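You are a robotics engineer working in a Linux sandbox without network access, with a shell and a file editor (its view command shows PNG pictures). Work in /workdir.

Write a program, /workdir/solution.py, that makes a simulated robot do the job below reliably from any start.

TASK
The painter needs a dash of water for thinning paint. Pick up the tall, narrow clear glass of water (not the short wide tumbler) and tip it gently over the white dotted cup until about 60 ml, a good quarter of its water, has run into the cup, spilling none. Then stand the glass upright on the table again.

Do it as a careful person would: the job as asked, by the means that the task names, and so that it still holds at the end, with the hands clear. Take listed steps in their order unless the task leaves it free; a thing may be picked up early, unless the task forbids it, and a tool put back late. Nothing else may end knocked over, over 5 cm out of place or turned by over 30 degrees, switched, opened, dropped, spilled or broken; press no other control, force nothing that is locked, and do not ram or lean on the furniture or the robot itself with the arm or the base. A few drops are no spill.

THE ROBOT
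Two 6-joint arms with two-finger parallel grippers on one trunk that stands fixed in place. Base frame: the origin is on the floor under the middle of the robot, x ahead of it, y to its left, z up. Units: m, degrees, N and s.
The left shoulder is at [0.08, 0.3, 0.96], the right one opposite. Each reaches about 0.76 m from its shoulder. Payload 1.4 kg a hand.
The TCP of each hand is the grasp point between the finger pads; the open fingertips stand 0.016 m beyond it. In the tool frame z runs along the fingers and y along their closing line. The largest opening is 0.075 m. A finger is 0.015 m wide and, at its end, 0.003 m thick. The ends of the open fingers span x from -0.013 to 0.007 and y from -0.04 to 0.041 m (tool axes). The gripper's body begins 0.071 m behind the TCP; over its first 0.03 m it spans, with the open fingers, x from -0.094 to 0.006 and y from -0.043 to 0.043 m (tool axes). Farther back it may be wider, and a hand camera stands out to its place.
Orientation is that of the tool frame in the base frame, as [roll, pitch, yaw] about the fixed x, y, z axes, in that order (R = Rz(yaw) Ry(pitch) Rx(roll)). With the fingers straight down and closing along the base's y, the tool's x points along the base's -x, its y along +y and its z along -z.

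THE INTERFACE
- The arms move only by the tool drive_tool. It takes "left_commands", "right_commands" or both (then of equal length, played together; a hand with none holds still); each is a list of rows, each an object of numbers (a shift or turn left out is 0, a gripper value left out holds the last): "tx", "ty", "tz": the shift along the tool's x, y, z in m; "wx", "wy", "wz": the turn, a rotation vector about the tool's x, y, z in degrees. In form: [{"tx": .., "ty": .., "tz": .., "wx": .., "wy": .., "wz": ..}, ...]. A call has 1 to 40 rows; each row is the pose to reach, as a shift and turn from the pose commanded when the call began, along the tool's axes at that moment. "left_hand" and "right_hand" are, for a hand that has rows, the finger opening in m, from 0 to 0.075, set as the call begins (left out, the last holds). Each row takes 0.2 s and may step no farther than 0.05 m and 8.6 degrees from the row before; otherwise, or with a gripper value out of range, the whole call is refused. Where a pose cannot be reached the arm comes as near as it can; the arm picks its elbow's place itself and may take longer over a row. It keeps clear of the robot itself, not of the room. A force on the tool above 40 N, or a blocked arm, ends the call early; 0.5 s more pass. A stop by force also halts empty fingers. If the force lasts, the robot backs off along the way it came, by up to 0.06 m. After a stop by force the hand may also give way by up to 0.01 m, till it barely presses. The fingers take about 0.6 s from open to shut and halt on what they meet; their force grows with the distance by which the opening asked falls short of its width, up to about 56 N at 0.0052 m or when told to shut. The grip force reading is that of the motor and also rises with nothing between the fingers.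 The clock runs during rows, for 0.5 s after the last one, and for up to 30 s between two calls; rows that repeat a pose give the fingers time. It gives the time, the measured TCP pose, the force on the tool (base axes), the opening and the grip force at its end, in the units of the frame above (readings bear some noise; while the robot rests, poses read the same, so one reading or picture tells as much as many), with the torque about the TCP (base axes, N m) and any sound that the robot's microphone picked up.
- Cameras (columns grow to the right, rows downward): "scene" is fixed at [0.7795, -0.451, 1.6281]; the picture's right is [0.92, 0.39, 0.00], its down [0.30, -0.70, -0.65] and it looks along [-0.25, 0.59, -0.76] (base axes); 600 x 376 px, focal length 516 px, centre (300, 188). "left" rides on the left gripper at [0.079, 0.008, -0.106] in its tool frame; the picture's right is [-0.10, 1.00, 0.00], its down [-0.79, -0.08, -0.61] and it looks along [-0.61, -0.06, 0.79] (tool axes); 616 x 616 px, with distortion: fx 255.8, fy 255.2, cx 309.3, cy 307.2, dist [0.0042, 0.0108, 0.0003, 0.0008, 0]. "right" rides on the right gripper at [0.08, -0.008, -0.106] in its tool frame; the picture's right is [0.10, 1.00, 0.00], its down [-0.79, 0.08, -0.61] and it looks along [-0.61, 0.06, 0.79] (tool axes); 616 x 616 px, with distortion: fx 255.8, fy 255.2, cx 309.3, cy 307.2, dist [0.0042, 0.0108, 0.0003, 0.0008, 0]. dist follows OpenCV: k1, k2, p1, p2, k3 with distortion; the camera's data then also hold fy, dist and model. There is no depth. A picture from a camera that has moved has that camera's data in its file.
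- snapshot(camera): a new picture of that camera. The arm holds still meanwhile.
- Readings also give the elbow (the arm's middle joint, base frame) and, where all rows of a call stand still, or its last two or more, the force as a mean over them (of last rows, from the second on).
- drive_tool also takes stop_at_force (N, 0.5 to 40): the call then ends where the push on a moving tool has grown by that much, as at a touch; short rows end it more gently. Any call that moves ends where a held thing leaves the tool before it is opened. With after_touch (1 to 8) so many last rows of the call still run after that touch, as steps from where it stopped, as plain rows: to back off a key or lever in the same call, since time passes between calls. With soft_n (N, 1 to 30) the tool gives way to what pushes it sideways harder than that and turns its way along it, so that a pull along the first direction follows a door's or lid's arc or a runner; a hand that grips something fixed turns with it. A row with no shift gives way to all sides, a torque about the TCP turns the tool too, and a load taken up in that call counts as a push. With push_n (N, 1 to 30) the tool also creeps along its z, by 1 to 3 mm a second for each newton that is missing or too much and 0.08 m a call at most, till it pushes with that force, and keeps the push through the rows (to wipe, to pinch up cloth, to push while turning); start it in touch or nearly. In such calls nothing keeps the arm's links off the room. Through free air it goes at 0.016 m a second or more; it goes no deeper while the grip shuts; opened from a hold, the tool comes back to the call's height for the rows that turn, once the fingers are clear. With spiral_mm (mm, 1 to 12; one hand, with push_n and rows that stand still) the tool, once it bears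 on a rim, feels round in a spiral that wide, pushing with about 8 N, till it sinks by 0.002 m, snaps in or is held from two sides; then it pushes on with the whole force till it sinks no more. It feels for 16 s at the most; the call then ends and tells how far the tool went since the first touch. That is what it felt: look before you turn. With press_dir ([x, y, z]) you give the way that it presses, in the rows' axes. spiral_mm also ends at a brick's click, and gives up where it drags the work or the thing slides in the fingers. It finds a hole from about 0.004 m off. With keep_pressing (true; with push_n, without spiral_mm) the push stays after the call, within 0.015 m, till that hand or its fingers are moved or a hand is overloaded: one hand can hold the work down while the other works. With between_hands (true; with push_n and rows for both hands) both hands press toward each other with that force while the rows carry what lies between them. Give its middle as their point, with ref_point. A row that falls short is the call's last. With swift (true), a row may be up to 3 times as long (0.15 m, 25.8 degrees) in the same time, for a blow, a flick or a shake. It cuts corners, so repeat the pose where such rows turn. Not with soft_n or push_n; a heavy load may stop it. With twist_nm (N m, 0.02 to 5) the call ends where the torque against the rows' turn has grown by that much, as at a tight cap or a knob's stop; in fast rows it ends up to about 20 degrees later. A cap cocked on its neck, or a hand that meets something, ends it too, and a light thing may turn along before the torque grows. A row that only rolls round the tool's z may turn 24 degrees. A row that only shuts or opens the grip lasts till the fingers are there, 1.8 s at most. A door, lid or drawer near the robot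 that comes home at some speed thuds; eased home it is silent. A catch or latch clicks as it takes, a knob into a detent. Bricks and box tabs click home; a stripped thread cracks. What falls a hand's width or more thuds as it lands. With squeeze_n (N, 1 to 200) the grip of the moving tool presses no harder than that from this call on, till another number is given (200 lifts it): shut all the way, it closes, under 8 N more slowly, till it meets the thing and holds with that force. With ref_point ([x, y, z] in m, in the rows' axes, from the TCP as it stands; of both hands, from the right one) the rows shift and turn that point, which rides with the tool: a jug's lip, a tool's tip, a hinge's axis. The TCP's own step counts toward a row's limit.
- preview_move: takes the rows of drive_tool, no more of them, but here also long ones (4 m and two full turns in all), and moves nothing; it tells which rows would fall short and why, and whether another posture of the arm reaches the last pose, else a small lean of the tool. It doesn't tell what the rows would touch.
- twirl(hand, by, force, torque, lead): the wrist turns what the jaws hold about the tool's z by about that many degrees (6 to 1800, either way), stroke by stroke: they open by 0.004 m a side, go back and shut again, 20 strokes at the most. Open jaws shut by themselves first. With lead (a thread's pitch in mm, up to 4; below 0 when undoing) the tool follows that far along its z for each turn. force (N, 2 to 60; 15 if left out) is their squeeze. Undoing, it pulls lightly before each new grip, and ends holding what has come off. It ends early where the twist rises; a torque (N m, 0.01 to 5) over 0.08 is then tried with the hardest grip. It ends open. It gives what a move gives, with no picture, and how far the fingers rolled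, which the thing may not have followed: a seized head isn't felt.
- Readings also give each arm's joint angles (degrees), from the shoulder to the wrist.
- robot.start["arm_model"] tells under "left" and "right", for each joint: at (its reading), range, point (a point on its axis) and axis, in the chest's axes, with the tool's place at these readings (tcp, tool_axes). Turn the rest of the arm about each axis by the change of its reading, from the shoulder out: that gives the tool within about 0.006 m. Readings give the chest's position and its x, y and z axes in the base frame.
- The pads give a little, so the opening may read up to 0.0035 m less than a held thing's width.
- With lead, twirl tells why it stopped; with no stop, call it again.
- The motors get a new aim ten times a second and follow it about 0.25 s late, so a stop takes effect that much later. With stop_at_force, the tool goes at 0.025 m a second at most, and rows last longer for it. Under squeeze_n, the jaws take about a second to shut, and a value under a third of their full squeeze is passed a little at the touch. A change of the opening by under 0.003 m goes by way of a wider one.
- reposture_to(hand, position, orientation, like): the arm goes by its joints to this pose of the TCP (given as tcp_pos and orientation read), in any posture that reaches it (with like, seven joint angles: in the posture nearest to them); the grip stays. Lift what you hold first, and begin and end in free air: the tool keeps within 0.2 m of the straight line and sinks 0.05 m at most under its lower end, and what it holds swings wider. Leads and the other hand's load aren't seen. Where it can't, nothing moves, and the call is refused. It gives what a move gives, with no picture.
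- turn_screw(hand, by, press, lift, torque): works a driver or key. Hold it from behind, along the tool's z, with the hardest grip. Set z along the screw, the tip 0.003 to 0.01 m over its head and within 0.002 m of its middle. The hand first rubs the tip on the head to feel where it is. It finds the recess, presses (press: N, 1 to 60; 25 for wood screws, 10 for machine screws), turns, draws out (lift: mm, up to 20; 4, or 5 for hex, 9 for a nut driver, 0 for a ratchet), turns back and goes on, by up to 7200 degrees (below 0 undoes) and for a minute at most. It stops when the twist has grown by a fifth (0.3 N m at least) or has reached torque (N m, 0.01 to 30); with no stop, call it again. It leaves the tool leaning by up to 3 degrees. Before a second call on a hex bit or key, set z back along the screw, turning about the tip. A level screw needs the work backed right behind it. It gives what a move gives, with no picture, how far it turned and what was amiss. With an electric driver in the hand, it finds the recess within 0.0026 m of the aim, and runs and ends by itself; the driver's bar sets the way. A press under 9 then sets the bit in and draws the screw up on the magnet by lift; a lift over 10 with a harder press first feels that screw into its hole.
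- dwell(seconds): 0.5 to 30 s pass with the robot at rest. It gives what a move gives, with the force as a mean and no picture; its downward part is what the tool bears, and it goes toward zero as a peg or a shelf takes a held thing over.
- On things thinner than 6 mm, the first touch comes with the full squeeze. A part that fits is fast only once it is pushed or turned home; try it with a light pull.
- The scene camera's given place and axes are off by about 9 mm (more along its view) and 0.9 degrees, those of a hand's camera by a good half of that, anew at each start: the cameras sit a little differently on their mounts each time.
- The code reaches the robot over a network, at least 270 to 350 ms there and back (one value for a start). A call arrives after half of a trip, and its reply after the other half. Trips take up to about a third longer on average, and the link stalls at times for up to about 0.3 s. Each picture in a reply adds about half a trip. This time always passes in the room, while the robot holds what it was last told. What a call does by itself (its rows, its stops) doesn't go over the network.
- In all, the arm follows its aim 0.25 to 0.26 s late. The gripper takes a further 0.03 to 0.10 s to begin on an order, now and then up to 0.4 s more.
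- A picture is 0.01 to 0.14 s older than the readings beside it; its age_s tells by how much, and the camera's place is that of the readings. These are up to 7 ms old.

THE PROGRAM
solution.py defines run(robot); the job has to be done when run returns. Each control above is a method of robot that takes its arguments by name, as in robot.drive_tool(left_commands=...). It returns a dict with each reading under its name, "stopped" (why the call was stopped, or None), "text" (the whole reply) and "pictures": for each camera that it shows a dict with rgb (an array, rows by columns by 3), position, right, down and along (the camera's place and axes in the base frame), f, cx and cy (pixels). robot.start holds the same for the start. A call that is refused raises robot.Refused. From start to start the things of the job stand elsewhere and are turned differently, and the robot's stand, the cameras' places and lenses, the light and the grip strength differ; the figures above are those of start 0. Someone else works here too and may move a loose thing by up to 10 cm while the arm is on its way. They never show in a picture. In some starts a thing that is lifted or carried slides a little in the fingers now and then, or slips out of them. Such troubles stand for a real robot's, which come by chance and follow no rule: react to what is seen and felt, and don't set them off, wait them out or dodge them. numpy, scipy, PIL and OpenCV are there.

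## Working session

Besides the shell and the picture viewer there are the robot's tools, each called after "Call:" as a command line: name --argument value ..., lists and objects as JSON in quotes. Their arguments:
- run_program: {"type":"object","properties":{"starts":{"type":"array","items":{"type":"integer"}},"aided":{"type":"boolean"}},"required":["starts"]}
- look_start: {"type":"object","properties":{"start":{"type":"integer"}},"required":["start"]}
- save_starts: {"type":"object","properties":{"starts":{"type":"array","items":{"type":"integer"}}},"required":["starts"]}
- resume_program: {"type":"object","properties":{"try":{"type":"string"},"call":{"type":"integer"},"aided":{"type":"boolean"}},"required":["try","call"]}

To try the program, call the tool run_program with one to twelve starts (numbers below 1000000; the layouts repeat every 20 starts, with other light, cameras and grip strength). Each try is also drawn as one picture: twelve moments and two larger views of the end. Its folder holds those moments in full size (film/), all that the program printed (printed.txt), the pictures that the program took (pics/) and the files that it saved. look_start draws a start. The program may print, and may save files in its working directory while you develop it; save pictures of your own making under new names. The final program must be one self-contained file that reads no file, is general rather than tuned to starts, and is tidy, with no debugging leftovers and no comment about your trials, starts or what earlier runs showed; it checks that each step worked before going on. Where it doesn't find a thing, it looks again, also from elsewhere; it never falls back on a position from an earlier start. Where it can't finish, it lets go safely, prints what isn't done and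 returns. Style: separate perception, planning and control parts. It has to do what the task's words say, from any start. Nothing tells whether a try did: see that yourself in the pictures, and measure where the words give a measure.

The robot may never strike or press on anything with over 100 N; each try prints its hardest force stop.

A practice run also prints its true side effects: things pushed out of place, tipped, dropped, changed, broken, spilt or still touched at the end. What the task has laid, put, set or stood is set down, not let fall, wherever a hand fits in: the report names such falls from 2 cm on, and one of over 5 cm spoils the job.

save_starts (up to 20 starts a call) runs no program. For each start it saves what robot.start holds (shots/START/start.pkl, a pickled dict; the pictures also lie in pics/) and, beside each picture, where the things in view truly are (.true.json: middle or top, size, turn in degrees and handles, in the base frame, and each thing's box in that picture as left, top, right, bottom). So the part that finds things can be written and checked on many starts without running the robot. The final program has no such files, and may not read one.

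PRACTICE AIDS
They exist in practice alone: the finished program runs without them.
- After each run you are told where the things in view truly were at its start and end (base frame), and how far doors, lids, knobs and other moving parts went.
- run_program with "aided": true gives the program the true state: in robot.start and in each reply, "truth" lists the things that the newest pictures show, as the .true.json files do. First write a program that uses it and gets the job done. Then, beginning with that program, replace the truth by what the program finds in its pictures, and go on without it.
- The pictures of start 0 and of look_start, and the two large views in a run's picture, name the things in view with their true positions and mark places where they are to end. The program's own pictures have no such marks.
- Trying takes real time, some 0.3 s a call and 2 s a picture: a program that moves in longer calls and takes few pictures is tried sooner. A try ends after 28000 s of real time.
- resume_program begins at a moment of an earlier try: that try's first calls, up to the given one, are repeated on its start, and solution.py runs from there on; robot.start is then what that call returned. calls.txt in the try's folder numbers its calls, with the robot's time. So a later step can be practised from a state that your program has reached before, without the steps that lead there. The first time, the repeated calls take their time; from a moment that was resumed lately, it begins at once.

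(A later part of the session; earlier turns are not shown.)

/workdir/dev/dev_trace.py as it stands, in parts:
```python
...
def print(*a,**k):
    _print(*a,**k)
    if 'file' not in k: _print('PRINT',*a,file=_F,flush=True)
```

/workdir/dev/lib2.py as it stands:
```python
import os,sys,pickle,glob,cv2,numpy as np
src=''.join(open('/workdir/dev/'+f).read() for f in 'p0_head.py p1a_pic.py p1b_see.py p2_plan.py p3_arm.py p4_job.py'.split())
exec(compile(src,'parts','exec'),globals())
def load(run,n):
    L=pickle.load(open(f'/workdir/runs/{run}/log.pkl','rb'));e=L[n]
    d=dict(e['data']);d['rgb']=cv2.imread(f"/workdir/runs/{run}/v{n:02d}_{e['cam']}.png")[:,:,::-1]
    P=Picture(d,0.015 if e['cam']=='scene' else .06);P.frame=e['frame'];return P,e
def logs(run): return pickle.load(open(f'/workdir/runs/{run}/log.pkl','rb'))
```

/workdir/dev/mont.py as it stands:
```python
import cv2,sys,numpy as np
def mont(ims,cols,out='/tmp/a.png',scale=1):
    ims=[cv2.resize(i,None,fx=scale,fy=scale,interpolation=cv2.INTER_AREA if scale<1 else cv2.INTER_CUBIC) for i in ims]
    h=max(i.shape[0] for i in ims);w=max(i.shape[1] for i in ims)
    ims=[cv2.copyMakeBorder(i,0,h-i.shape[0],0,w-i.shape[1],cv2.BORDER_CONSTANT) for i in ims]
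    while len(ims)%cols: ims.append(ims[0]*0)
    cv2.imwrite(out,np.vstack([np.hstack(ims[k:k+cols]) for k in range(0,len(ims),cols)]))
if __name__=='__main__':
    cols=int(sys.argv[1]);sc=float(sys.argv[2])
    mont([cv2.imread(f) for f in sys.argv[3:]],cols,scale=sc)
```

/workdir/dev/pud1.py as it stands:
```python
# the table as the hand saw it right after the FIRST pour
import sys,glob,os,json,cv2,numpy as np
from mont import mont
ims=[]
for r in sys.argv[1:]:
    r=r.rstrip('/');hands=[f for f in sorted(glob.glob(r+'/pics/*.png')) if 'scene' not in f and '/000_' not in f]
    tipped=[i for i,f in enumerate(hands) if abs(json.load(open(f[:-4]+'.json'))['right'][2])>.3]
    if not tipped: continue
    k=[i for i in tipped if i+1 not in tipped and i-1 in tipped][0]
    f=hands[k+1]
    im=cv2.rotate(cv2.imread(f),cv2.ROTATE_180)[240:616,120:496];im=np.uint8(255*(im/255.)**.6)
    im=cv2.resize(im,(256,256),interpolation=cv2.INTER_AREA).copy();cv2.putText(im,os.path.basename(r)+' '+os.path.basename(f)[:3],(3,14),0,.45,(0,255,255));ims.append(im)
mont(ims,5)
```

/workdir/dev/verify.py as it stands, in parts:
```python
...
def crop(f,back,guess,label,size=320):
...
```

Call:
run_program --starts '[3000,3001,3002,3003,3004,3005,3006,3007,3008,3009]'

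```text
start 3000: the program ran to its end; ended at 125 s after 35 calls; force stops 0; side effects: none; picture: runs/046_start3000/film.png
truly, at the start (base frame, m): tall glass middle [0.728, -0.018, 0.835], turned -131.0 degrees; dotted coffee cup middle [0.614, 0.138, 0.798], turned -88.0 degrees; painting table top [0.87, 0.2, 0.76], turned -90.0 degrees; title card middle [0.725, -0.375, 0.762], its own corners [[0.685, -0.313, 0.76], [0.689, -0.44, 0.76], [0.765, -0.437, 0.76], [0.761, -0.31, 0.76]], 100% lying open; eraser middle [0.75, -0.27, 0.766], turned -164.0 degrees; daisy sketch card middle [0.74, -0.185, 0.762], its own corners [[0.691, -0.144, 0.76], [0.684, -0.217, 0.76], [0.789, -0.226, 0.76], [0.795, -0.153, 0.76]], 100% lying open; plum paint marker middle [0.794, 0.263, 0.767], turned -125.0 degrees; ink pad middle [0.76, -0.525, 0.768], turned -90.0 degrees; white paint marker middle [0.808, 0.249, 0.768], turned -155.0 degrees; plum marker cap middle [0.813, 0.307, 0.769], turned -126.0 degrees; blank watercolour card middle [0.75, 0.535, 0.761], its own corners [[0.695, 0.568, 0.76], [0.7, 0.495, 0.76], [0.805, 0.502, 0.76], [0.8, 0.576, 0.76]], 100% lying open
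truly, at the end (base frame, m): tall glass middle [0.727, -0.015, 0.835], turned -131.0 degrees; dotted coffee cup middle [0.614, 0.138, 0.798], turned -88.0 degrees; painting table top [0.87, 0.2, 0.76], turned -90.0 degrees; daisy sketch card middle [0.74, -0.185, 0.762], its own corners [[0.691, -0.144, 0.76], [0.684, -0.217, 0.76], [0.789, -0.226, 0.76], [0.795, -0.153, 0.76]], 100% lying open; paper test strip middle [0.812, 0.019, 0.761], its own corners [[0.799, 0.098, 0.76], [0.804, -0.06, 0.76], [0.826, -0.059, 0.76], [0.82, 0.098, 0.76]], 100% lying open; eraser middle [0.75, -0.27, 0.766], turned -164.0 degrees; gold marker cap middle [0.902, -0.096, 0.768], turned -124.0 degrees; orange paint marker middle [0.898, 0.006, 0.767], turned -123.0 degrees; pink paint marker middle [0.856, 0.111, 0.766], turned -110.0 degrees; yellow paint marker middle [0.893, 0.056, 0.767], turned -123.0 degrees; pink marker cap middle [0.828, 0.161, 0.768], turned 147.0 degrees; title card middle [0.725, -0.375, 0.762], its own corners [[0.685, -0.313, 0.76], [0.689, -0.44, 0.76], [0.765, -0.437, 0.76], [0.761, -0.31, 0.76]], 100% lying open; gold metallic marker middle [0.928, -0.056, 0.767], turned -124.0 degrees; drawing pencil middle [0.84, -0.33, 0.764], turned -78.0 degrees; orange marker cap middle [0.924, 0.047, 0.767], turned -123.0 degrees; red paint marker middle [0.925, 0.075, 0.767], turned -126.0 degrees
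About 63 ml have left the glass.

start 3001: the program ran to its end; ended at 118 s after 35 calls; force stops 0; side effects: none; picture: runs/046_start3001/film.png
truly, at the start (base frame, m): tall glass middle [0.594, 0.041, 0.835], turned -87.0 degrees; dotted coffee cup middle [0.602, 0.161, 0.798], turned 79.0 degrees; painting table top [0.82, 0.25, 0.76], turned -90.0 degrees; title card middle [0.675, -0.325, 0.762], its own corners [[0.635, -0.263, 0.76], [0.639, -0.39, 0.76], [0.715, -0.387, 0.76], [0.711, -0.26, 0.76]], 100% lying open; eraser middle [0.7, -0.22, 0.766], turned -164.0 degrees; daisy sketch card middle [0.69, -0.135, 0.762], its own corners [[0.641, -0.094, 0.76], [0.634, -0.167, 0.76], [0.739, -0.176, 0.76], [0.745, -0.103, 0.76]], 100% lying open; plum paint marker middle [0.744, 0.313, 0.767], turned -125.0 degrees; white paint marker middle [0.758, 0.299, 0.768], turned -155.0 degrees; plum marker cap middle [0.763, 0.357, 0.769], turned -126.0 degrees; white marker cap middle [0.775, 0.344, 0.769], turned -155.0 degrees; stained backing sheet middle [0.776, 0.28, 0.76], its own corners [[0.666, 0.385, 0.76], [0.644, 0.205, 0.761], [0.887, 0.175, 0.761], [0.909, 0.356, 0.76]], 100% lying open; pink marker cap middle [0.778, 0.211, 0.768], turned 147.0 degrees; drawing pencil middle [0.79, -0.28, 0.764], turned -78.0 degrees; dark blue marker cap middle [0.792, 0.428, 0.767], turned -37.0 degrees; blank watercolour card middle [0.7, 0.585, 0.761], its own corners [[0.645, 0.618, 0.76], [0.65, 0.545, 0.76], [0.755, 0.552, 0.76], [0.75, 0.626, 0.76]], 100% lying open; flower painting middle [0.818, 0.284, 0.762], its own corners [[0.739, 0.342, 0.761], [0.739, 0.226, 0.761], [0.898, 0.226, 0.763], [0.897, 0.342, 0.766]], 100%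 lying open
truly, at the end (base frame, m): tall glass middle [0.595, 0.043, 0.835], turned -91.0 degrees; dotted coffee cup middle [0.602, 0.161, 0.798], turned 79.0 degrees; painting table top [0.82, 0.25, 0.76], turned -90.0 degrees; daisy sketch card middle [0.69, -0.135, 0.762], its own corners [[0.641, -0.094, 0.76], [0.634, -0.167, 0.76], [0.739, -0.176, 0.76], [0.745, -0.103, 0.76]], 100% lying open; paper test strip middle [0.762, 0.069, 0.761], its own corners [[0.749, 0.148, 0.76], [0.754, -0.01, 0.76], [0.776, -0.009, 0.76], [0.77, 0.148, 0.76]], 100% lying open; eraser middle [0.7, -0.22, 0.766], turned -164.0 degrees; pink marker cap middle [0.778, 0.211, 0.768], turned 147.0 degrees; pink paint marker middle [0.806, 0.161, 0.766], turned -110.0 degrees; yellow paint marker middle [0.843, 0.106, 0.767], turned -123.0 degrees; orange paint marker middle [0.848, 0.056, 0.767], turned -123.0 degrees; plum paint marker middle [0.744, 0.313, 0.767], turned -125.0 degrees; white paint marker middle [0.758, 0.299, 0.768], turned -155.0 degrees; gold marker cap middle [0.852, -0.046, 0.768], turned -124.0 degrees; stained backing sheet middle [0.776, 0.28, 0.76], its own corners [[0.666, 0.385, 0.76], [0.644, 0.205, 0.761], [0.887, 0.175, 0.761], [0.909, 0.356, 0.76]], 100% lying open; title card middle [0.675, -0.325, 0.762], its own corners [[0.635, -0.263, 0.76], [0.639, -0.39, 0.76], [0.715, -0.387, 0.76], [0.711, -0.26, 0.76]], 100% lying open
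About 63 ml have left the glass.

start 3002: the program ran to its end; ended at 128 s after 35 calls; force stops 0; side effects: none; picture: runs/046_start3002/film.png
truly, at the start (base frame, m): tall glass middle [0.518, -0.053, 0.835], turned 69.0 degrees; dotted coffee cup middle [0.543, 0.248, 0.798], turned -85.0 degrees; painting table top [0.82, 0.25, 0.76], turned -90.0 degrees; title card middle [0.675, -0.325, 0.762], its own corners [[0.635, -0.263, 0.76], [0.639, -0.39, 0.76], [0.715, -0.387, 0.76], [0.711, -0.26, 0.76]], 100% lying open; eraser middle [0.7, -0.22, 0.766], turned -164.0 degrees; daisy sketch card middle [0.69, -0.135, 0.762], its own corners [[0.641, -0.094, 0.76], [0.634, -0.167, 0.76], [0.739, -0.176, 0.76], [0.745, -0.103, 0.76]], 100% lying open; plum paint marker middle [0.744, 0.313, 0.767], turned -125.0 degrees; white paint marker middle [0.758, 0.299, 0.768], turned -155.0 degrees; plum marker cap middle [0.763, 0.357, 0.769], turned -126.0 degrees; white marker cap middle [0.775, 0.344, 0.769], turned -155.0 degrees; stained backing sheet middle [0.776, 0.28, 0.76], its own corners [[0.666, 0.385, 0.76], [0.644, 0.205, 0.761], [0.887, 0.175, 0.761], [0.909, 0.356, 0.76]], 100% lying open; drawing pencil middle [0.79, -0.28, 0.764], turned -78.0 degrees; pink marker cap middle [0.778, 0.211, 0.768], turned 147.0 degrees; dark blue marker cap middle [0.792, 0.428, 0.767], turned -37.0 degrees; blank watercolour card middle [0.7, 0.585, 0.761], its own corners [[0.645, 0.618, 0.76], [0.65, 0.545, 0.76], [0.755, 0.552, 0.76], [0.75, 0.626, 0.76]], 100% lying open; flower painting middle [0.818, 0.284, 0.762], its own corners [[0.739, 0.342, 0.761], [0.739, 0.226, 0.761], [0.898, 0.226, 0.763], [0.897, 0.342, 0.766]], 100%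 lying open
truly, at the end (base frame, m): tall glass middle [0.518, -0.054, 0.835], turned 67.0 degrees; dotted coffee cup middle [0.543, 0.248, 0.798], turned -85.0 degrees; painting table top [0.82, 0.25, 0.76], turned -90.0 degrees; daisy sketch card middle [0.69, -0.135, 0.762], its own corners [[0.641, -0.094, 0.76], [0.634, -0.167, 0.76], [0.739, -0.176, 0.76], [0.745, -0.103, 0.76]], 100% lying open; paper test strip middle [0.762, 0.069, 0.761], its own corners [[0.749, 0.148, 0.76], [0.754, -0.01, 0.76], [0.776, -0.009, 0.76], [0.77, 0.148, 0.76]], 100% lying open; eraser middle [0.7, -0.22, 0.766], turned -164.0 degrees; pink marker cap middle [0.778, 0.211, 0.768], turned 147.0 degrees; title card middle [0.675, -0.325, 0.762], its own corners [[0.635, -0.263, 0.76], [0.639, -0.39, 0.76], [0.715, -0.387, 0.76], [0.711, -0.26, 0.76]], 100% lying open; pink paint marker middle [0.806, 0.161, 0.766], turned -110.0 degrees
About 61 ml have left the glass.

start 3003: the program ran to its end; ended at 129 s after 35 calls; force stops 0; side effects: none; picture: runs/046_start3003/film.png
truly, at the start (base frame, m): tall glass middle [0.526, -0.151, 0.835], turned -123.0 degrees; dotted coffee cup middle [0.543, 0.15, 0.798], turned -105.0 degrees; painting table top [0.82, 0.2, 0.76], turned -90.0 degrees; title card middle [0.675, -0.375, 0.762], its own corners [[0.635, -0.313, 0.76], [0.639, -0.44, 0.76], [0.715, -0.437, 0.76], [0.711, -0.31, 0.76]], 100% lying open; eraser middle [0.7, -0.27, 0.766], turned -164.0 degrees; daisy sketch card middle [0.69, -0.185, 0.762], its own corners [[0.641, -0.144, 0.76], [0.634, -0.217, 0.76], [0.739, -0.226, 0.76], [0.745, -0.153, 0.76]], 100% lying open; plum paint marker middle [0.744, 0.263, 0.767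], turned -125.0 degrees; white paint marker middle [0.758, 0.249, 0.768], turned -155.0 degrees; plum marker cap middle [0.763, 0.307, 0.769], turned -126.0 degrees; ink pad middle [0.71, -0.525, 0.768], turned -90.0 degrees; white marker cap middle [0.775, 0.294, 0.769], turned -155.0 degrees; blank watercolour card middle [0.7, 0.535, 0.761], its own corners [[0.645, 0.568, 0.76], [0.65, 0.495, 0.76], [0.755, 0.502, 0.76], [0.75, 0.576, 0.76]], 100% lying open; stained backing sheet middle [0.776, 0.23, 0.76], its own corners [[0.666, 0.335, 0.76], [0.644, 0.155, 0.761], [0.887, 0.125, 0.761], [0.909, 0.306, 0.76]], 100% lying open; drawing pencil middle [0.79, -0.33, 0.764], turned -78.0 degrees; dark blue marker cap middle [0.792, 0.378, 0.767], turned -37.0 degrees; pink marker cap middle [0.778, 0.161, 0.768], turned 147.0 degrees
truly, at the end (base frame, m): tall glass middle [0.526, -0.152, 0.835], turned -123.0 degrees; dotted coffee cup middle [0.543, 0.15, 0.798], turned -105.0 degrees; painting table top [0.82, 0.2, 0.76], turned -90.0 degrees; daisy sketch card middle [0.69, -0.185, 0.762], its own corners [[0.641, -0.144, 0.76], [0.634, -0.217, 0.76], [0.739, -0.226, 0.76], [0.745, -0.153, 0.76]], 100% lying open; paper test strip middle [0.762, 0.019, 0.761], its own corners [[0.749, 0.098, 0.76], [0.754, -0.06, 0.76], [0.776, -0.059, 0.76], [0.77, 0.098, 0.76]], 100% lying open; eraser middle [0.7, -0.27, 0.766], turned -164.0 degrees; title card middle [0.675, -0.375, 0.762], its own corners [[0.635, -0.313, 0.76], [0.639, -0.44, 0.76], [0.715, -0.437, 0.76], [0.711, -0.31, 0.76]], 100% lying open; pink marker cap middle [0.778, 0.161, 0.768], turned 147.0 degrees; pink paint marker middle [0.806, 0.111, 0.766], turned -110.0 degrees
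About 62 ml have left the glass.

start 3004: the program ran to its end; ended at 129 s after 37 calls; force stops 0; side effects: none; picture: runs/046_start3004/film.png
truly, at the start (base frame, m): tall glass middle [0.551, -0.029, 0.835], turned -97.0 degrees; dotted coffee cup middle [0.609, 0.207, 0.798], turned 19.0 degrees; painting table top [0.82, 0.2, 0.76], turned -90.0 degrees; title card middle [0.675, -0.375, 0.762], its own corners [[0.635, -0.313, 0.76], [0.639, -0.44, 0.76], [0.715, -0.437, 0.76], [0.711, -0.31, 0.76]], 100% lying open; eraser middle [0.7, -0.27, 0.766], turned -164.0 degrees; daisy sketch card middle [0.69, -0.185, 0.762], its own corners [[0.641, -0.144, 0.76], [0.634, -0.217, 0.76], [0.739, -0.226, 0.76], [0.745, -0.153, 0.76]], 100% lying open; plum paint marker middle [0.744, 0.263, 0.767], turned -125.0 degrees; white paint marker middle [0.758, 0.249, 0.768], turned -155.0 degrees; plum marker cap middle [0.763, 0.307, 0.769], turned -126.0 degrees; ink pad middle [0.71, -0.525, 0.768], turned -90.0 degrees; white marker cap middle [0.775, 0.294, 0.769], turned -155.0 degrees; blank watercolour card middle [0.7, 0.535, 0.761], its own corners [[0.645, 0.568, 0.76], [0.65, 0.495, 0.76], [0.755, 0.502, 0.76], [0.75, 0.576, 0.76]], 100% lying open; stained backing sheet middle [0.776, 0.23, 0.76], its own corners [[0.666, 0.335, 0.76], [0.644, 0.155, 0.761], [0.887, 0.125, 0.761], [0.909, 0.306, 0.76]], 100% lying open; drawing pencil middle [0.79, -0.33, 0.764], turned -78.0 degrees; dark blue marker cap middle [0.792, 0.378, 0.767], turned -37.0 degrees; pink marker cap middle [0.778, 0.161, 0.768], turned 147.0 degrees
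truly, at the end (base frame, m): tall glass middle [0.548, -0.033, 0.835], turned -97.0 degrees; dotted coffee cup middle [0.609, 0.207, 0.798], turned 19.0 degrees; paper test strip middle [0.762, 0.019, 0.761], its own corners [[0.749, 0.098, 0.76], [0.754, -0.06, 0.76], [0.776, -0.059, 0.76], [0.77, 0.098, 0.76]], 100% lying open; daisy sketch card middle [0.69, -0.185, 0.762], its own corners [[0.641, -0.144, 0.76], [0.634, -0.217, 0.76], [0.739, -0.226, 0.76], [0.745, -0.153, 0.76]], 100% lying open; pink marker cap middle [0.778, 0.161, 0.768], turned 147.0 degrees; plum paint marker middle [0.744, 0.263, 0.767], turned -125.0 degrees; white paint marker middle [0.758, 0.249, 0.768], turned -155.0 degrees; pink paint marker middle [0.806, 0.111, 0.766], turned -110.0 degrees; stained backing sheet middle [0.776, 0.23, 0.76], its own corners [[0.666, 0.335, 0.76], [0.644, 0.155, 0.761], [0.887, 0.125, 0.761], [0.909, 0.306, 0.76]], 100% lying open; title card middle [0.675, -0.375, 0.762], its own corners [[0.635, -0.313, 0.76], [0.639, -0.44, 0.76], [0.715, -0.437, 0.76], [0.711, -0.31, 0.76]], 100% lying open; yellow paint marker middle [0.843, 0.056, 0.767], turned -123.0 degrees; orange paint marker middle [0.848, 0.006, 0.767], turned -123.0 degrees; eraser middle [0.7, -0.27, 0.766], turned -164.0 degrees; plum marker cap middle [0.763, 0.307, 0.769], turned -126.0 degrees
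About 59 ml have left the glass.

start 3005: the program ran to its end; ended at 127 s after 35 calls; force stops 0; side effects: none; picture: runs/046_start3005/film.png
truly, at the start (base frame, m): tall glass middle [0.539, 0.023, 0.835], turned 81.0 degrees; dotted coffee cup middle [0.593, 0.153, 0.798], turned -126.0 degrees; painting table top [0.82, 0.25, 0.76], turned -90.0 degrees; title card middle [0.675, -0.325, 0.762], its own corners [[0.635, -0.263, 0.76], [0.639, -0.39, 0.76], [0.715, -0.387, 0.76], [0.711, -0.26, 0.76]], 100% lying open; eraser middle [0.7, -0.22, 0.766], turned -164.0 degrees; daisy sketch card middle [0.69, -0.135, 0.762], its own corners [[0.641, -0.094, 0.76], [0.634, -0.167, 0.76], [0.739, -0.176, 0.76], [0.745, -0.103, 0.76]], 100% lying open; ink pad middle [0.71, -0.475, 0.768], turned -90.0 degrees; plum paint marker middle [0.744, 0.313, 0.767], turned -125.0 degrees; white paint marker middle [0.758, 0.299, 0.768], turned -155.0 degrees; plum marker cap middle [0.763, 0.357, 0.769], turned -126.0 degrees; white marker cap middle [0.775, 0.344, 0.769], turned -155.0 degrees; stained backing sheet middle [0.776, 0.28, 0.76], its own corners [[0.666, 0.385, 0.76], [0.644, 0.205, 0.761], [0.887, 0.175, 0.761], [0.909, 0.356, 0.76]], 100% lying open; pink marker cap middle [0.778, 0.211, 0.768], turned 147.0 degrees; drawing pencil middle [0.79, -0.28, 0.764], turned -78.0 degrees; dark blue marker cap middle [0.792, 0.428, 0.767], turned -37.0 degrees; blank watercolour card middle [0.7, 0.585, 0.761], its own corners [[0.645, 0.618, 0.76], [0.65, 0.545, 0.76], [0.755, 0.552, 0.76], [0.75, 0.626, 0.76]], 100% lying open
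truly, at the end (base frame, m): tall glass middle [0.538, 0.023, 0.835], turned 81.0 degrees; dotted coffee cup middle [0.593, 0.153, 0.798], turned -126.0 degrees; painting table top [0.82, 0.25, 0.76], turned -90.0 degrees; daisy sketch card middle [0.69, -0.135, 0.762], its own corners [[0.641, -0.094, 0.76], [0.634, -0.167, 0.76], [0.739, -0.176, 0.76], [0.745, -0.103, 0.76]], 100% lying open; eraser middle [0.7, -0.22, 0.766], turned -164.0 degrees; title card middle [0.675, -0.325, 0.762], its own corners [[0.635, -0.263, 0.76], [0.639, -0.39, 0.76], [0.715, -0.387, 0.76], [0.711, -0.26, 0.76]], 100% lying open; paper test strip middle [0.762, 0.069, 0.761], its own corners [[0.749, 0.148, 0.76], [0.754, -0.01, 0.76], [0.776, -0.009, 0.76], [0.77, 0.148, 0.76]], 100% lying open; drawing pencil middle [0.79, -0.28, 0.764], turned -78.0 degrees; gold marker cap middle [0.852, -0.046, 0.768], turned -124.0 degrees
About 67 ml have left the glass.

start 3006: the program ran to its end; ended at 330 s after 94 calls; force stops 0; side effects: none; picture: runs/046_start3006/film.png
truly, at the start (base frame, m): tall glass middle [0.649, 0.079, 0.835], turned -121.0 degrees; dotted coffee cup middle [0.629, 0.2, 0.798], turned 86.0 degrees; painting table top [0.87, 0.25, 0.76], turned -90.0 degrees; title card middle [0.725, -0.325, 0.762], its own corners [[0.685, -0.263, 0.76], [0.689, -0.39, 0.76], [0.765, -0.387, 0.76], [0.761, -0.26, 0.76]], 100% lying open; eraser middle [0.75, -0.22, 0.766], turned -164.0 degrees; daisy sketch card middle [0.74, -0.135, 0.762], its own corners [[0.691, -0.094, 0.76], [0.684, -0.167, 0.76], [0.789, -0.176, 0.76], [0.795, -0.103, 0.76]], 100% lying open; ink pad middle [0.76, -0.475, 0.768], turned -90.0 degrees;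 plum marker cap middle [0.813, 0.357, 0.769], turned -126.0 degrees; stained backing sheet middle [0.826, 0.28, 0.76], its own corners [[0.716, 0.385, 0.76], [0.694, 0.205, 0.761], [0.937, 0.175, 0.761], [0.959, 0.356, 0.76]], 100% lying open
truly, at the end (base frame, m): tall glass middle [0.6, 0.056, 0.835], turned -128.0 degrees; dotted coffee cup middle [0.629, 0.2, 0.798], turned 86.0 degrees; daisy sketch card middle [0.74, -0.135, 0.762], its own corners [[0.691, -0.094, 0.76], [0.684, -0.167, 0.76], [0.789, -0.176, 0.76], [0.795, -0.103, 0.76]], 100% lying open; paper test strip middle [0.812, 0.069, 0.761], its own corners [[0.799, 0.148, 0.76], [0.804, -0.01, 0.76], [0.826, -0.009, 0.76], [0.82, 0.148, 0.76]], 100% lying open; pink marker cap middle [0.828, 0.211, 0.768], turned 147.0 degrees; pink paint marker middle [0.856, 0.161, 0.766], turned -110.0 degrees; eraser middle [0.75, -0.22, 0.766], turned -164.0 degrees
Trouble: the glass has slid in the fingers.
Trouble: the glass has slid in the fingers.
About 63 ml have left the glass.

start 3007: the program ran to its end; ended at 134 s after 37 calls; force stops 0; side effects: none; picture: runs/046_start3007/film.png
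truly, at the start (base frame, m): tall glass middle [0.564, -0.015, 0.835], turned 29.0 degrees; dotted coffee cup middle [0.588, 0.209, 0.798], turned 66.0 degrees; painting table top [0.87, 0.25, 0.76], turned -90.0 degrees; title card middle [0.725, -0.325, 0.762], its own corners [[0.685, -0.263, 0.76], [0.689, -0.39, 0.76], [0.765, -0.387, 0.76], [0.761, -0.26, 0.76]], 100% lying open; eraser middle [0.75, -0.22, 0.766], turned -164.0 degrees; daisy sketch card middle [0.74, -0.135, 0.762], its own corners [[0.691, -0.094, 0.76], [0.684, -0.167, 0.76], [0.789, -0.176, 0.76], [0.795, -0.103, 0.76]], 100% lying open; ink pad middle [0.76, -0.475, 0.768], turned -90.0 degrees; plum paint marker middle [0.794, 0.313, 0.767], turned -125.0 degrees; white paint marker middle [0.808, 0.299, 0.768], turned -155.0 degrees; plum marker cap middle [0.813, 0.357, 0.769], turned -126.0 degrees; stained backing sheet middle [0.826, 0.28, 0.76], its own corners [[0.716, 0.385, 0.76], [0.694, 0.205, 0.761], [0.937, 0.175, 0.761], [0.959, 0.356, 0.76]], 100% lying open; white marker cap middle [0.825, 0.344, 0.769], turned -155.0 degrees
truly, at the end (base frame, m): tall glass middle [0.563, -0.017, 0.835], turned 25.0 degrees; dotted coffee cup middle [0.588, 0.209, 0.798], turned 66.0 degrees; painting table top [0.87, 0.25, 0.76], turned -90.0 degrees; daisy sketch card middle [0.74, -0.135, 0.762], its own corners [[0.691, -0.094, 0.76], [0.684, -0.167, 0.76], [0.789, -0.176, 0.76], [0.795, -0.103, 0.76]], 100% lying open; paper test strip middle [0.812, 0.069, 0.761], its own corners [[0.799, 0.148, 0.76], [0.804, -0.01, 0.76], [0.826, -0.009, 0.76], [0.82, 0.148, 0.76]], 100% lying open; pink marker cap middle [0.828, 0.211, 0.768], turned 147.0 degrees; eraser middle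 [0.75, -0.22, 0.766], turned -164.0 degrees
About 60 ml have left the glass.

start 3008: the program ran to its end; ended at 128 s after 35 calls; force stops 0; side effects: none; picture: runs/046_start3008/film.png
truly, at the start (base frame, m): tall glass middle [0.708, 0.026, 0.835], turned 103.0 degrees; dotted coffee cup middle [0.58, 0.212, 0.798], turned -142.0 degrees; painting table top [0.82, 0.25, 0.76], turned -90.0 degrees; title card middle [0.675, -0.325, 0.762], its own corners [[0.635, -0.263, 0.76], [0.639, -0.39, 0.76], [0.715, -0.387, 0.76], [0.711, -0.26, 0.76]], 100% lying open; eraser middle [0.7, -0.22, 0.766], turned -164.0 degrees; daisy sketch card middle [0.69, -0.135, 0.762], its own corners [[0.641, -0.094, 0.76], [0.634, -0.167, 0.76], [0.739, -0.176, 0.76], [0.745, -0.103, 0.76]], 100% lying open; ink pad middle [0.71, -0.475, 0.768], turned -90.0 degrees; plum paint marker middle [0.744, 0.313, 0.767], turned -125.0 degrees; white paint marker middle [0.758, 0.299, 0.768], turned -155.0 degrees; plum marker cap middle [0.763, 0.357, 0.769], turned -126.0 degrees; white marker cap middle [0.775, 0.344, 0.769], turned -155.0 degrees; stained backing sheet middle [0.776, 0.28, 0.76], its own corners [[0.666, 0.385, 0.76], [0.644, 0.205, 0.761], [0.887, 0.175, 0.761], [0.909, 0.356, 0.76]], 100% lying open; pink marker cap middle [0.778, 0.211, 0.768], turned 147.0 degrees; drawing pencil middle [0.79, -0.28, 0.764], turned -78.0 degrees; dark blue marker cap middle [0.792, 0.428, 0.767], turned -37.0 degrees; blank watercolour card middle [0.7, 0.585, 0.761], its own corners [[0.645, 0.618, 0.76], [0.65, 0.545, 0.76], [0.755, 0.552, 0.76], [0.75, 0.626, 0.76]], 100% lying open
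truly, at the end (base frame, m): tall glass middle [0.708, 0.025, 0.835], turned 102.0 degrees; dotted coffee cup middle [0.58, 0.212, 0.798], turned -142.0 degrees; painting table top [0.82, 0.25, 0.76], turned -90.0 degrees; paper test strip middle [0.762, 0.069, 0.761], its own corners [[0.749, 0.148, 0.76], [0.754, -0.01, 0.76], [0.776, -0.009, 0.76], [0.77, 0.148, 0.76]], 100% lying open; daisy sketch card middle [0.69, -0.135, 0.762], its own corners [[0.641, -0.094, 0.76], [0.634, -0.167, 0.76], [0.739, -0.176, 0.76], [0.745, -0.103, 0.76]], 100% lying open; pink paint marker middle [0.806, 0.161, 0.766], turned -110.0 degrees; pink marker cap middle [0.778, 0.211, 0.768], turned 147.0 degrees; orange paint marker middle [0.848, 0.056, 0.767], turned -123.0 degrees; yellow paint marker middle [0.843, 0.106, 0.767], turned -123.0 degrees; eraser middle [0.7, -0.22, 0.766], turned -164.0 degrees; gold marker cap middle [0.852, -0.046, 0.768], turned -124.0 degrees; red paint marker middle [0.875, 0.125, 0.767], turned -126.0 degrees; orange marker cap middle [0.874, 0.097, 0.767], turned -123.0 degrees; white paint marker middle [0.758, 0.299, 0.768], turned -155.0 degrees; gold metallic marker middle [0.878, -0.006, 0.767], turned -124.0 degrees; plum paint marker middle [0.744, 0.313, 0.767], turned -125.0 degrees
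About 58 ml have left the glass.

start 3009: the program ran to its end; ended at 122 s after 35 calls; force stops 0; side effects: none; picture: runs/046_start3009/film.png
truly, at the start (base frame, m): tall glass middle [0.556, -0.084, 0.835], turned -104.0 degrees; dotted coffee cup middle [0.542, 0.162, 0.798], turned 162.0 degrees; painting table top [0.77, 0.2, 0.76], turned -90.0 degrees; title card middle [0.625, -0.375, 0.762], its own corners [[0.585, -0.313, 0.76], [0.589, -0.44, 0.76], [0.665, -0.437, 0.76], [0.661, -0.31, 0.76]], 100% lying open; eraser middle [0.65, -0.27, 0.766], turned -164.0 degrees; daisy sketch card middle [0.64, -0.185, 0.762], its own corners [[0.591, -0.144, 0.76], [0.584, -0.217, 0.76], [0.689, -0.226, 0.76], [0.695, -0.153, 0.76]], 100% lying open; plum paint marker middle [0.694, 0.263, 0.767], turned -125.0 degrees; white paint marker middle [0.708, 0.249, 0.768], turned -155.0 degrees; plum marker cap middle [0.713, 0.307, 0.769], turned -126.0 degrees; white marker cap middle [0.725, 0.294, 0.769], turned -155.0 degrees; ink pad middle [0.66, -0.525, 0.768], turned -90.0 degrees; stained backing sheet middle [0.726, 0.23, 0.76], its own corners [[0.616, 0.335, 0.76], [0.594, 0.155, 0.761], [0.837, 0.125, 0.761], [0.859, 0.306, 0.76]], 100% lying open; drawing pencil middle [0.74, -0.33, 0.764], turned -78.0 degrees; blank watercolour card middle [0.65, 0.535, 0.761], its own corners [[0.595, 0.568, 0.76], [0.6, 0.495, 0.76], [0.705, 0.502, 0.76], [0.7, 0.576, 0.76]], 100% lying open; dark blue marker cap middle [0.742, 0.378, 0.767], turned -37.0 degrees; pink marker cap middle [0.728, 0.161, 0.768], turned 147.0 degrees
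truly, at the end (base frame, m): tall glass middle [0.556, -0.085, 0.835], turned -104.0 degrees; dotted coffee cup middle [0.542, 0.162, 0.798], turned 162.0 degrees; painting table top [0.77, 0.2, 0.76], turned -90.0 degrees; paper test strip middle [0.712, 0.019, 0.761], its own corners [[0.699, 0.098, 0.76], [0.704, -0.06, 0.76], [0.726, -0.059, 0.76], [0.72, 0.098, 0.76]], 100% lying open; daisy sketch card middle [0.64, -0.185, 0.762], its own corners [[0.591, -0.144, 0.76], [0.584, -0.217, 0.76], [0.689, -0.226, 0.76], [0.695, -0.153, 0.76]], 100% lying open; pink marker cap middle [0.728, 0.161, 0.768], turned 147.0 degrees; pink paint marker middle [0.756, 0.111, 0.766], turned -110.0 degrees; eraser middle [0.65, -0.27, 0.766], turned -164.0 degrees; yellow paint marker middle [0.793, 0.056, 0.767], turned -123.0 degrees; plum paint marker middle [0.694, 0.263, 0.767], turned -125.0 degrees; orange paint marker middle [0.798, 0.006, 0.767], turned -123.0 degrees; white paint marker middle [0.708, 0.249, 0.768], turned -155.0 degrees; stained backing sheet middle [0.726, 0.23, 0.76], its own corners [[0.616, 0.335, 0.76], [0.594, 0.155, 0.761], [0.837, 0.125, 0.761], [0.859, 0.306, 0.76]], 100% lying open; title card middle [0.625, -0.375, 0.762], its own corners [[0.585, -0.313, 0.76], [0.589, -0.44, 0.76], [0.665, -0.437, 0.76], [0.661, -0.31, 0.76]], 100% lying open; gold marker cap middle [0.802, -0.096, 0.768], turned -124.0 degrees; red paint marker middle [0.825, 0.075, 0.767], turned -126.0 degrees
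About 56 ml have left the glass.
```

```bash
cd /workdir/dev; md5sum ../solution.py final_v3.py; OMP_NUM_THREADS=1 python verify.py ../runs/046_* | sort; python - <<'E'
import cv2
im=cv2.imread('/tmp/a.png');print(im.shape)
E
```

```text
79693904287f85f91f78c803ed5cf33b  ../solution.py
79693904287f85f91f78c803ed5cf33b  final_v3.py
3000 before 0.0963 after 0.0733 -> 63 ml; in hand 0.0744 (fits 0.55 0.54 0.58); About 63 ml have left the glass. 
3001 before 0.0971 after 0.0737 -> 64 ml; in hand 0.0745 (fits 0.56 0.52 0.52); About 63 ml have left the glass. 
3002 before 0.0970 after 0.0747 -> 61 ml; in hand 0.0746 (fits 0.52 0.51 0.57); About 61 ml have left the glass. 
3003 before 0.0968 after 0.0740 -> 63 ml; in hand 0.0737 (fits 0.58 0.55 0.53); About 62 ml have left the glass. 
3004 before 0.0964 after 0.0755 -> 58 ml; in hand 0.0748 (fits 0.49 0.49 0.53); About 59 ml have left the glass. 
3005 before 0.0967 after 0.0651 -> 87 ml; in hand 0.0628 (fits 0.56 0.49 0.56); About 67 ml have left the glass. 
3006 before 0.0986 after 0.0738 -> 68 ml; in hand 0.0736 (fits 0.56 0.53 0.54); Trouble: the glass has slid in the fingers. Trouble: the glass has slid in the fingers. About 63 ml have left the glass. 
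3007 before 0.0974 after 0.0757 -> 60 ml; in hand 0.0748 (fits 0.53 0.54 0.58); About 60 ml have left the glass. 
3008 before 0.0972 after 0.0758 -> 59 ml; in hand 0.0750 (fits 0.56 0.43 0.53); About 58 ml have left the glass. 
3009 before 0.0967 after 0.0762 -> 56 ml; in hand 0.0743 (fits 0.49 0.53 0.50); About 56 ml have left the glass. 
(1600, 1280, 3)
```

View /tmp/a.png

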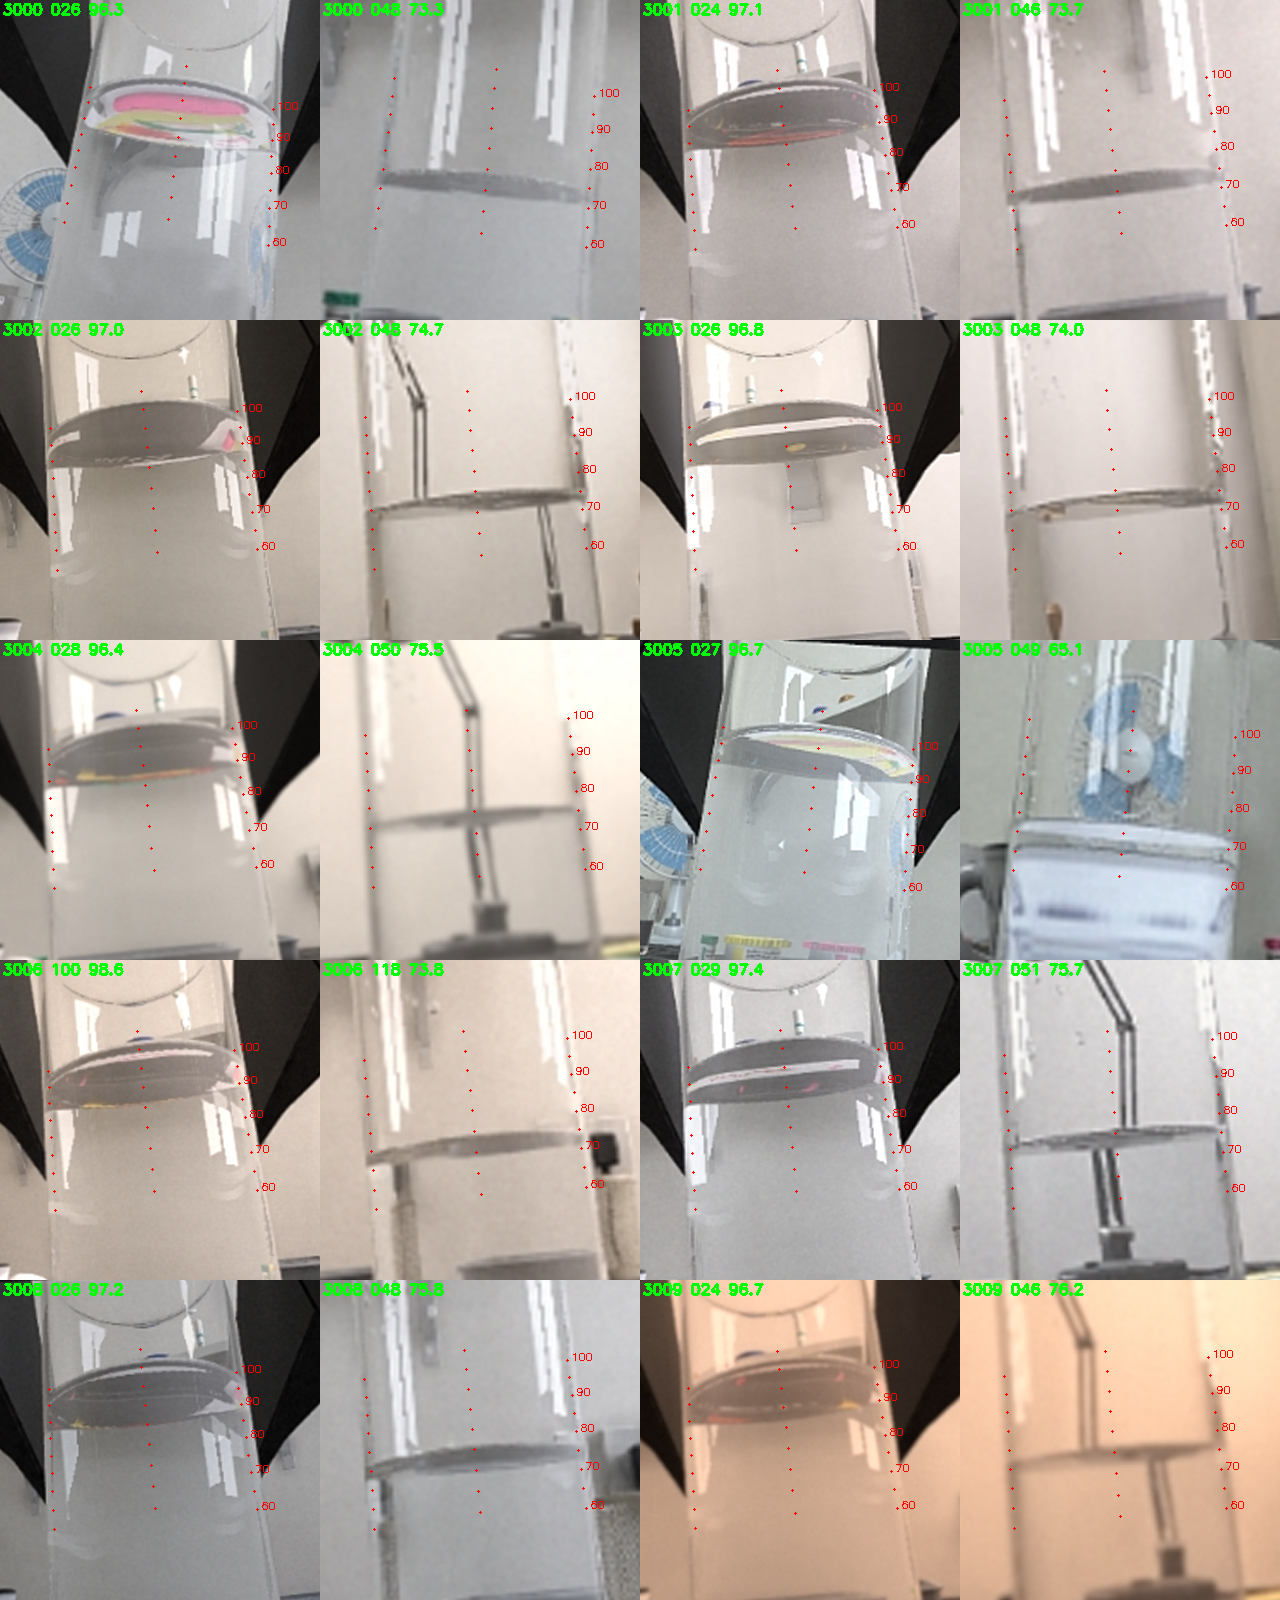

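```bash
cd /workdir/dev; ls ../runs/046_start3005/pics | grep png | tr '\n' ' '; cat > v7.py <<'E'
exec(open('/workdir/dev/verify.py').read().split("def one")[0])
r=sys.argv[1];ims=[]
for n in sys.argv[2:]:
    o,lv,s=crop(f'{r}/pics/{n}.png',0,.075,r[-4:],256);print(n,lv,round(s,2));ims.append(o)
mont(ims,5)
E
OMP_NUM_THREADS=1 python v7.py ../runs/046_start3005 027_right 038_right 042_right 045_right; cp /tmp/a.png /tmp/b.png; python pud1.py ../runs/046_*; python - <<'E'
import cv2,numpy as np
a=cv2.imread('/tmp/a.png');b=cv2.imread('/tmp/b.png');b=np.pad(b,((0,0),(0,a.shape[1]-b.shape[1]),(0,0)));cv2.imwrite('/tmp/a.png',np.vstack([b,a]))
E
```

```text
000_left.png 000_right.png 000_scene.png 003_scene.png 006_scene.png 007_right.png 011_right.png 013_right.png 017_right.png 020_right.png 023_right.png 024_scene.png 027_right.png 028_scene.png 031_right.png 034_right.png 039_right.png 042_right.png 045_right.png 049_right.png 027_right 0.09674181198142011 0.56Traceback (most recent call last):
  File "/workdir/dev/v7.py", line 4, in <module>
    o,lv,s=crop(f'{r}/pics/{n}.png',0,.075,r[-4:],256);print(n,lv,round(s,2));ims.append(o)
           ~~~~^^^^^^^^^^^^^^^^^^^^^^^^^^^^^^^^^^^^^^^
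  File "<string>", line 20, in crop
  File "<string>", line 12, in find
  File "<string>", line 7, in pic
FileNotFoundError: [Errno 2] No such file or directory: '../runs/046_start3005/pics/038_right.json'
```

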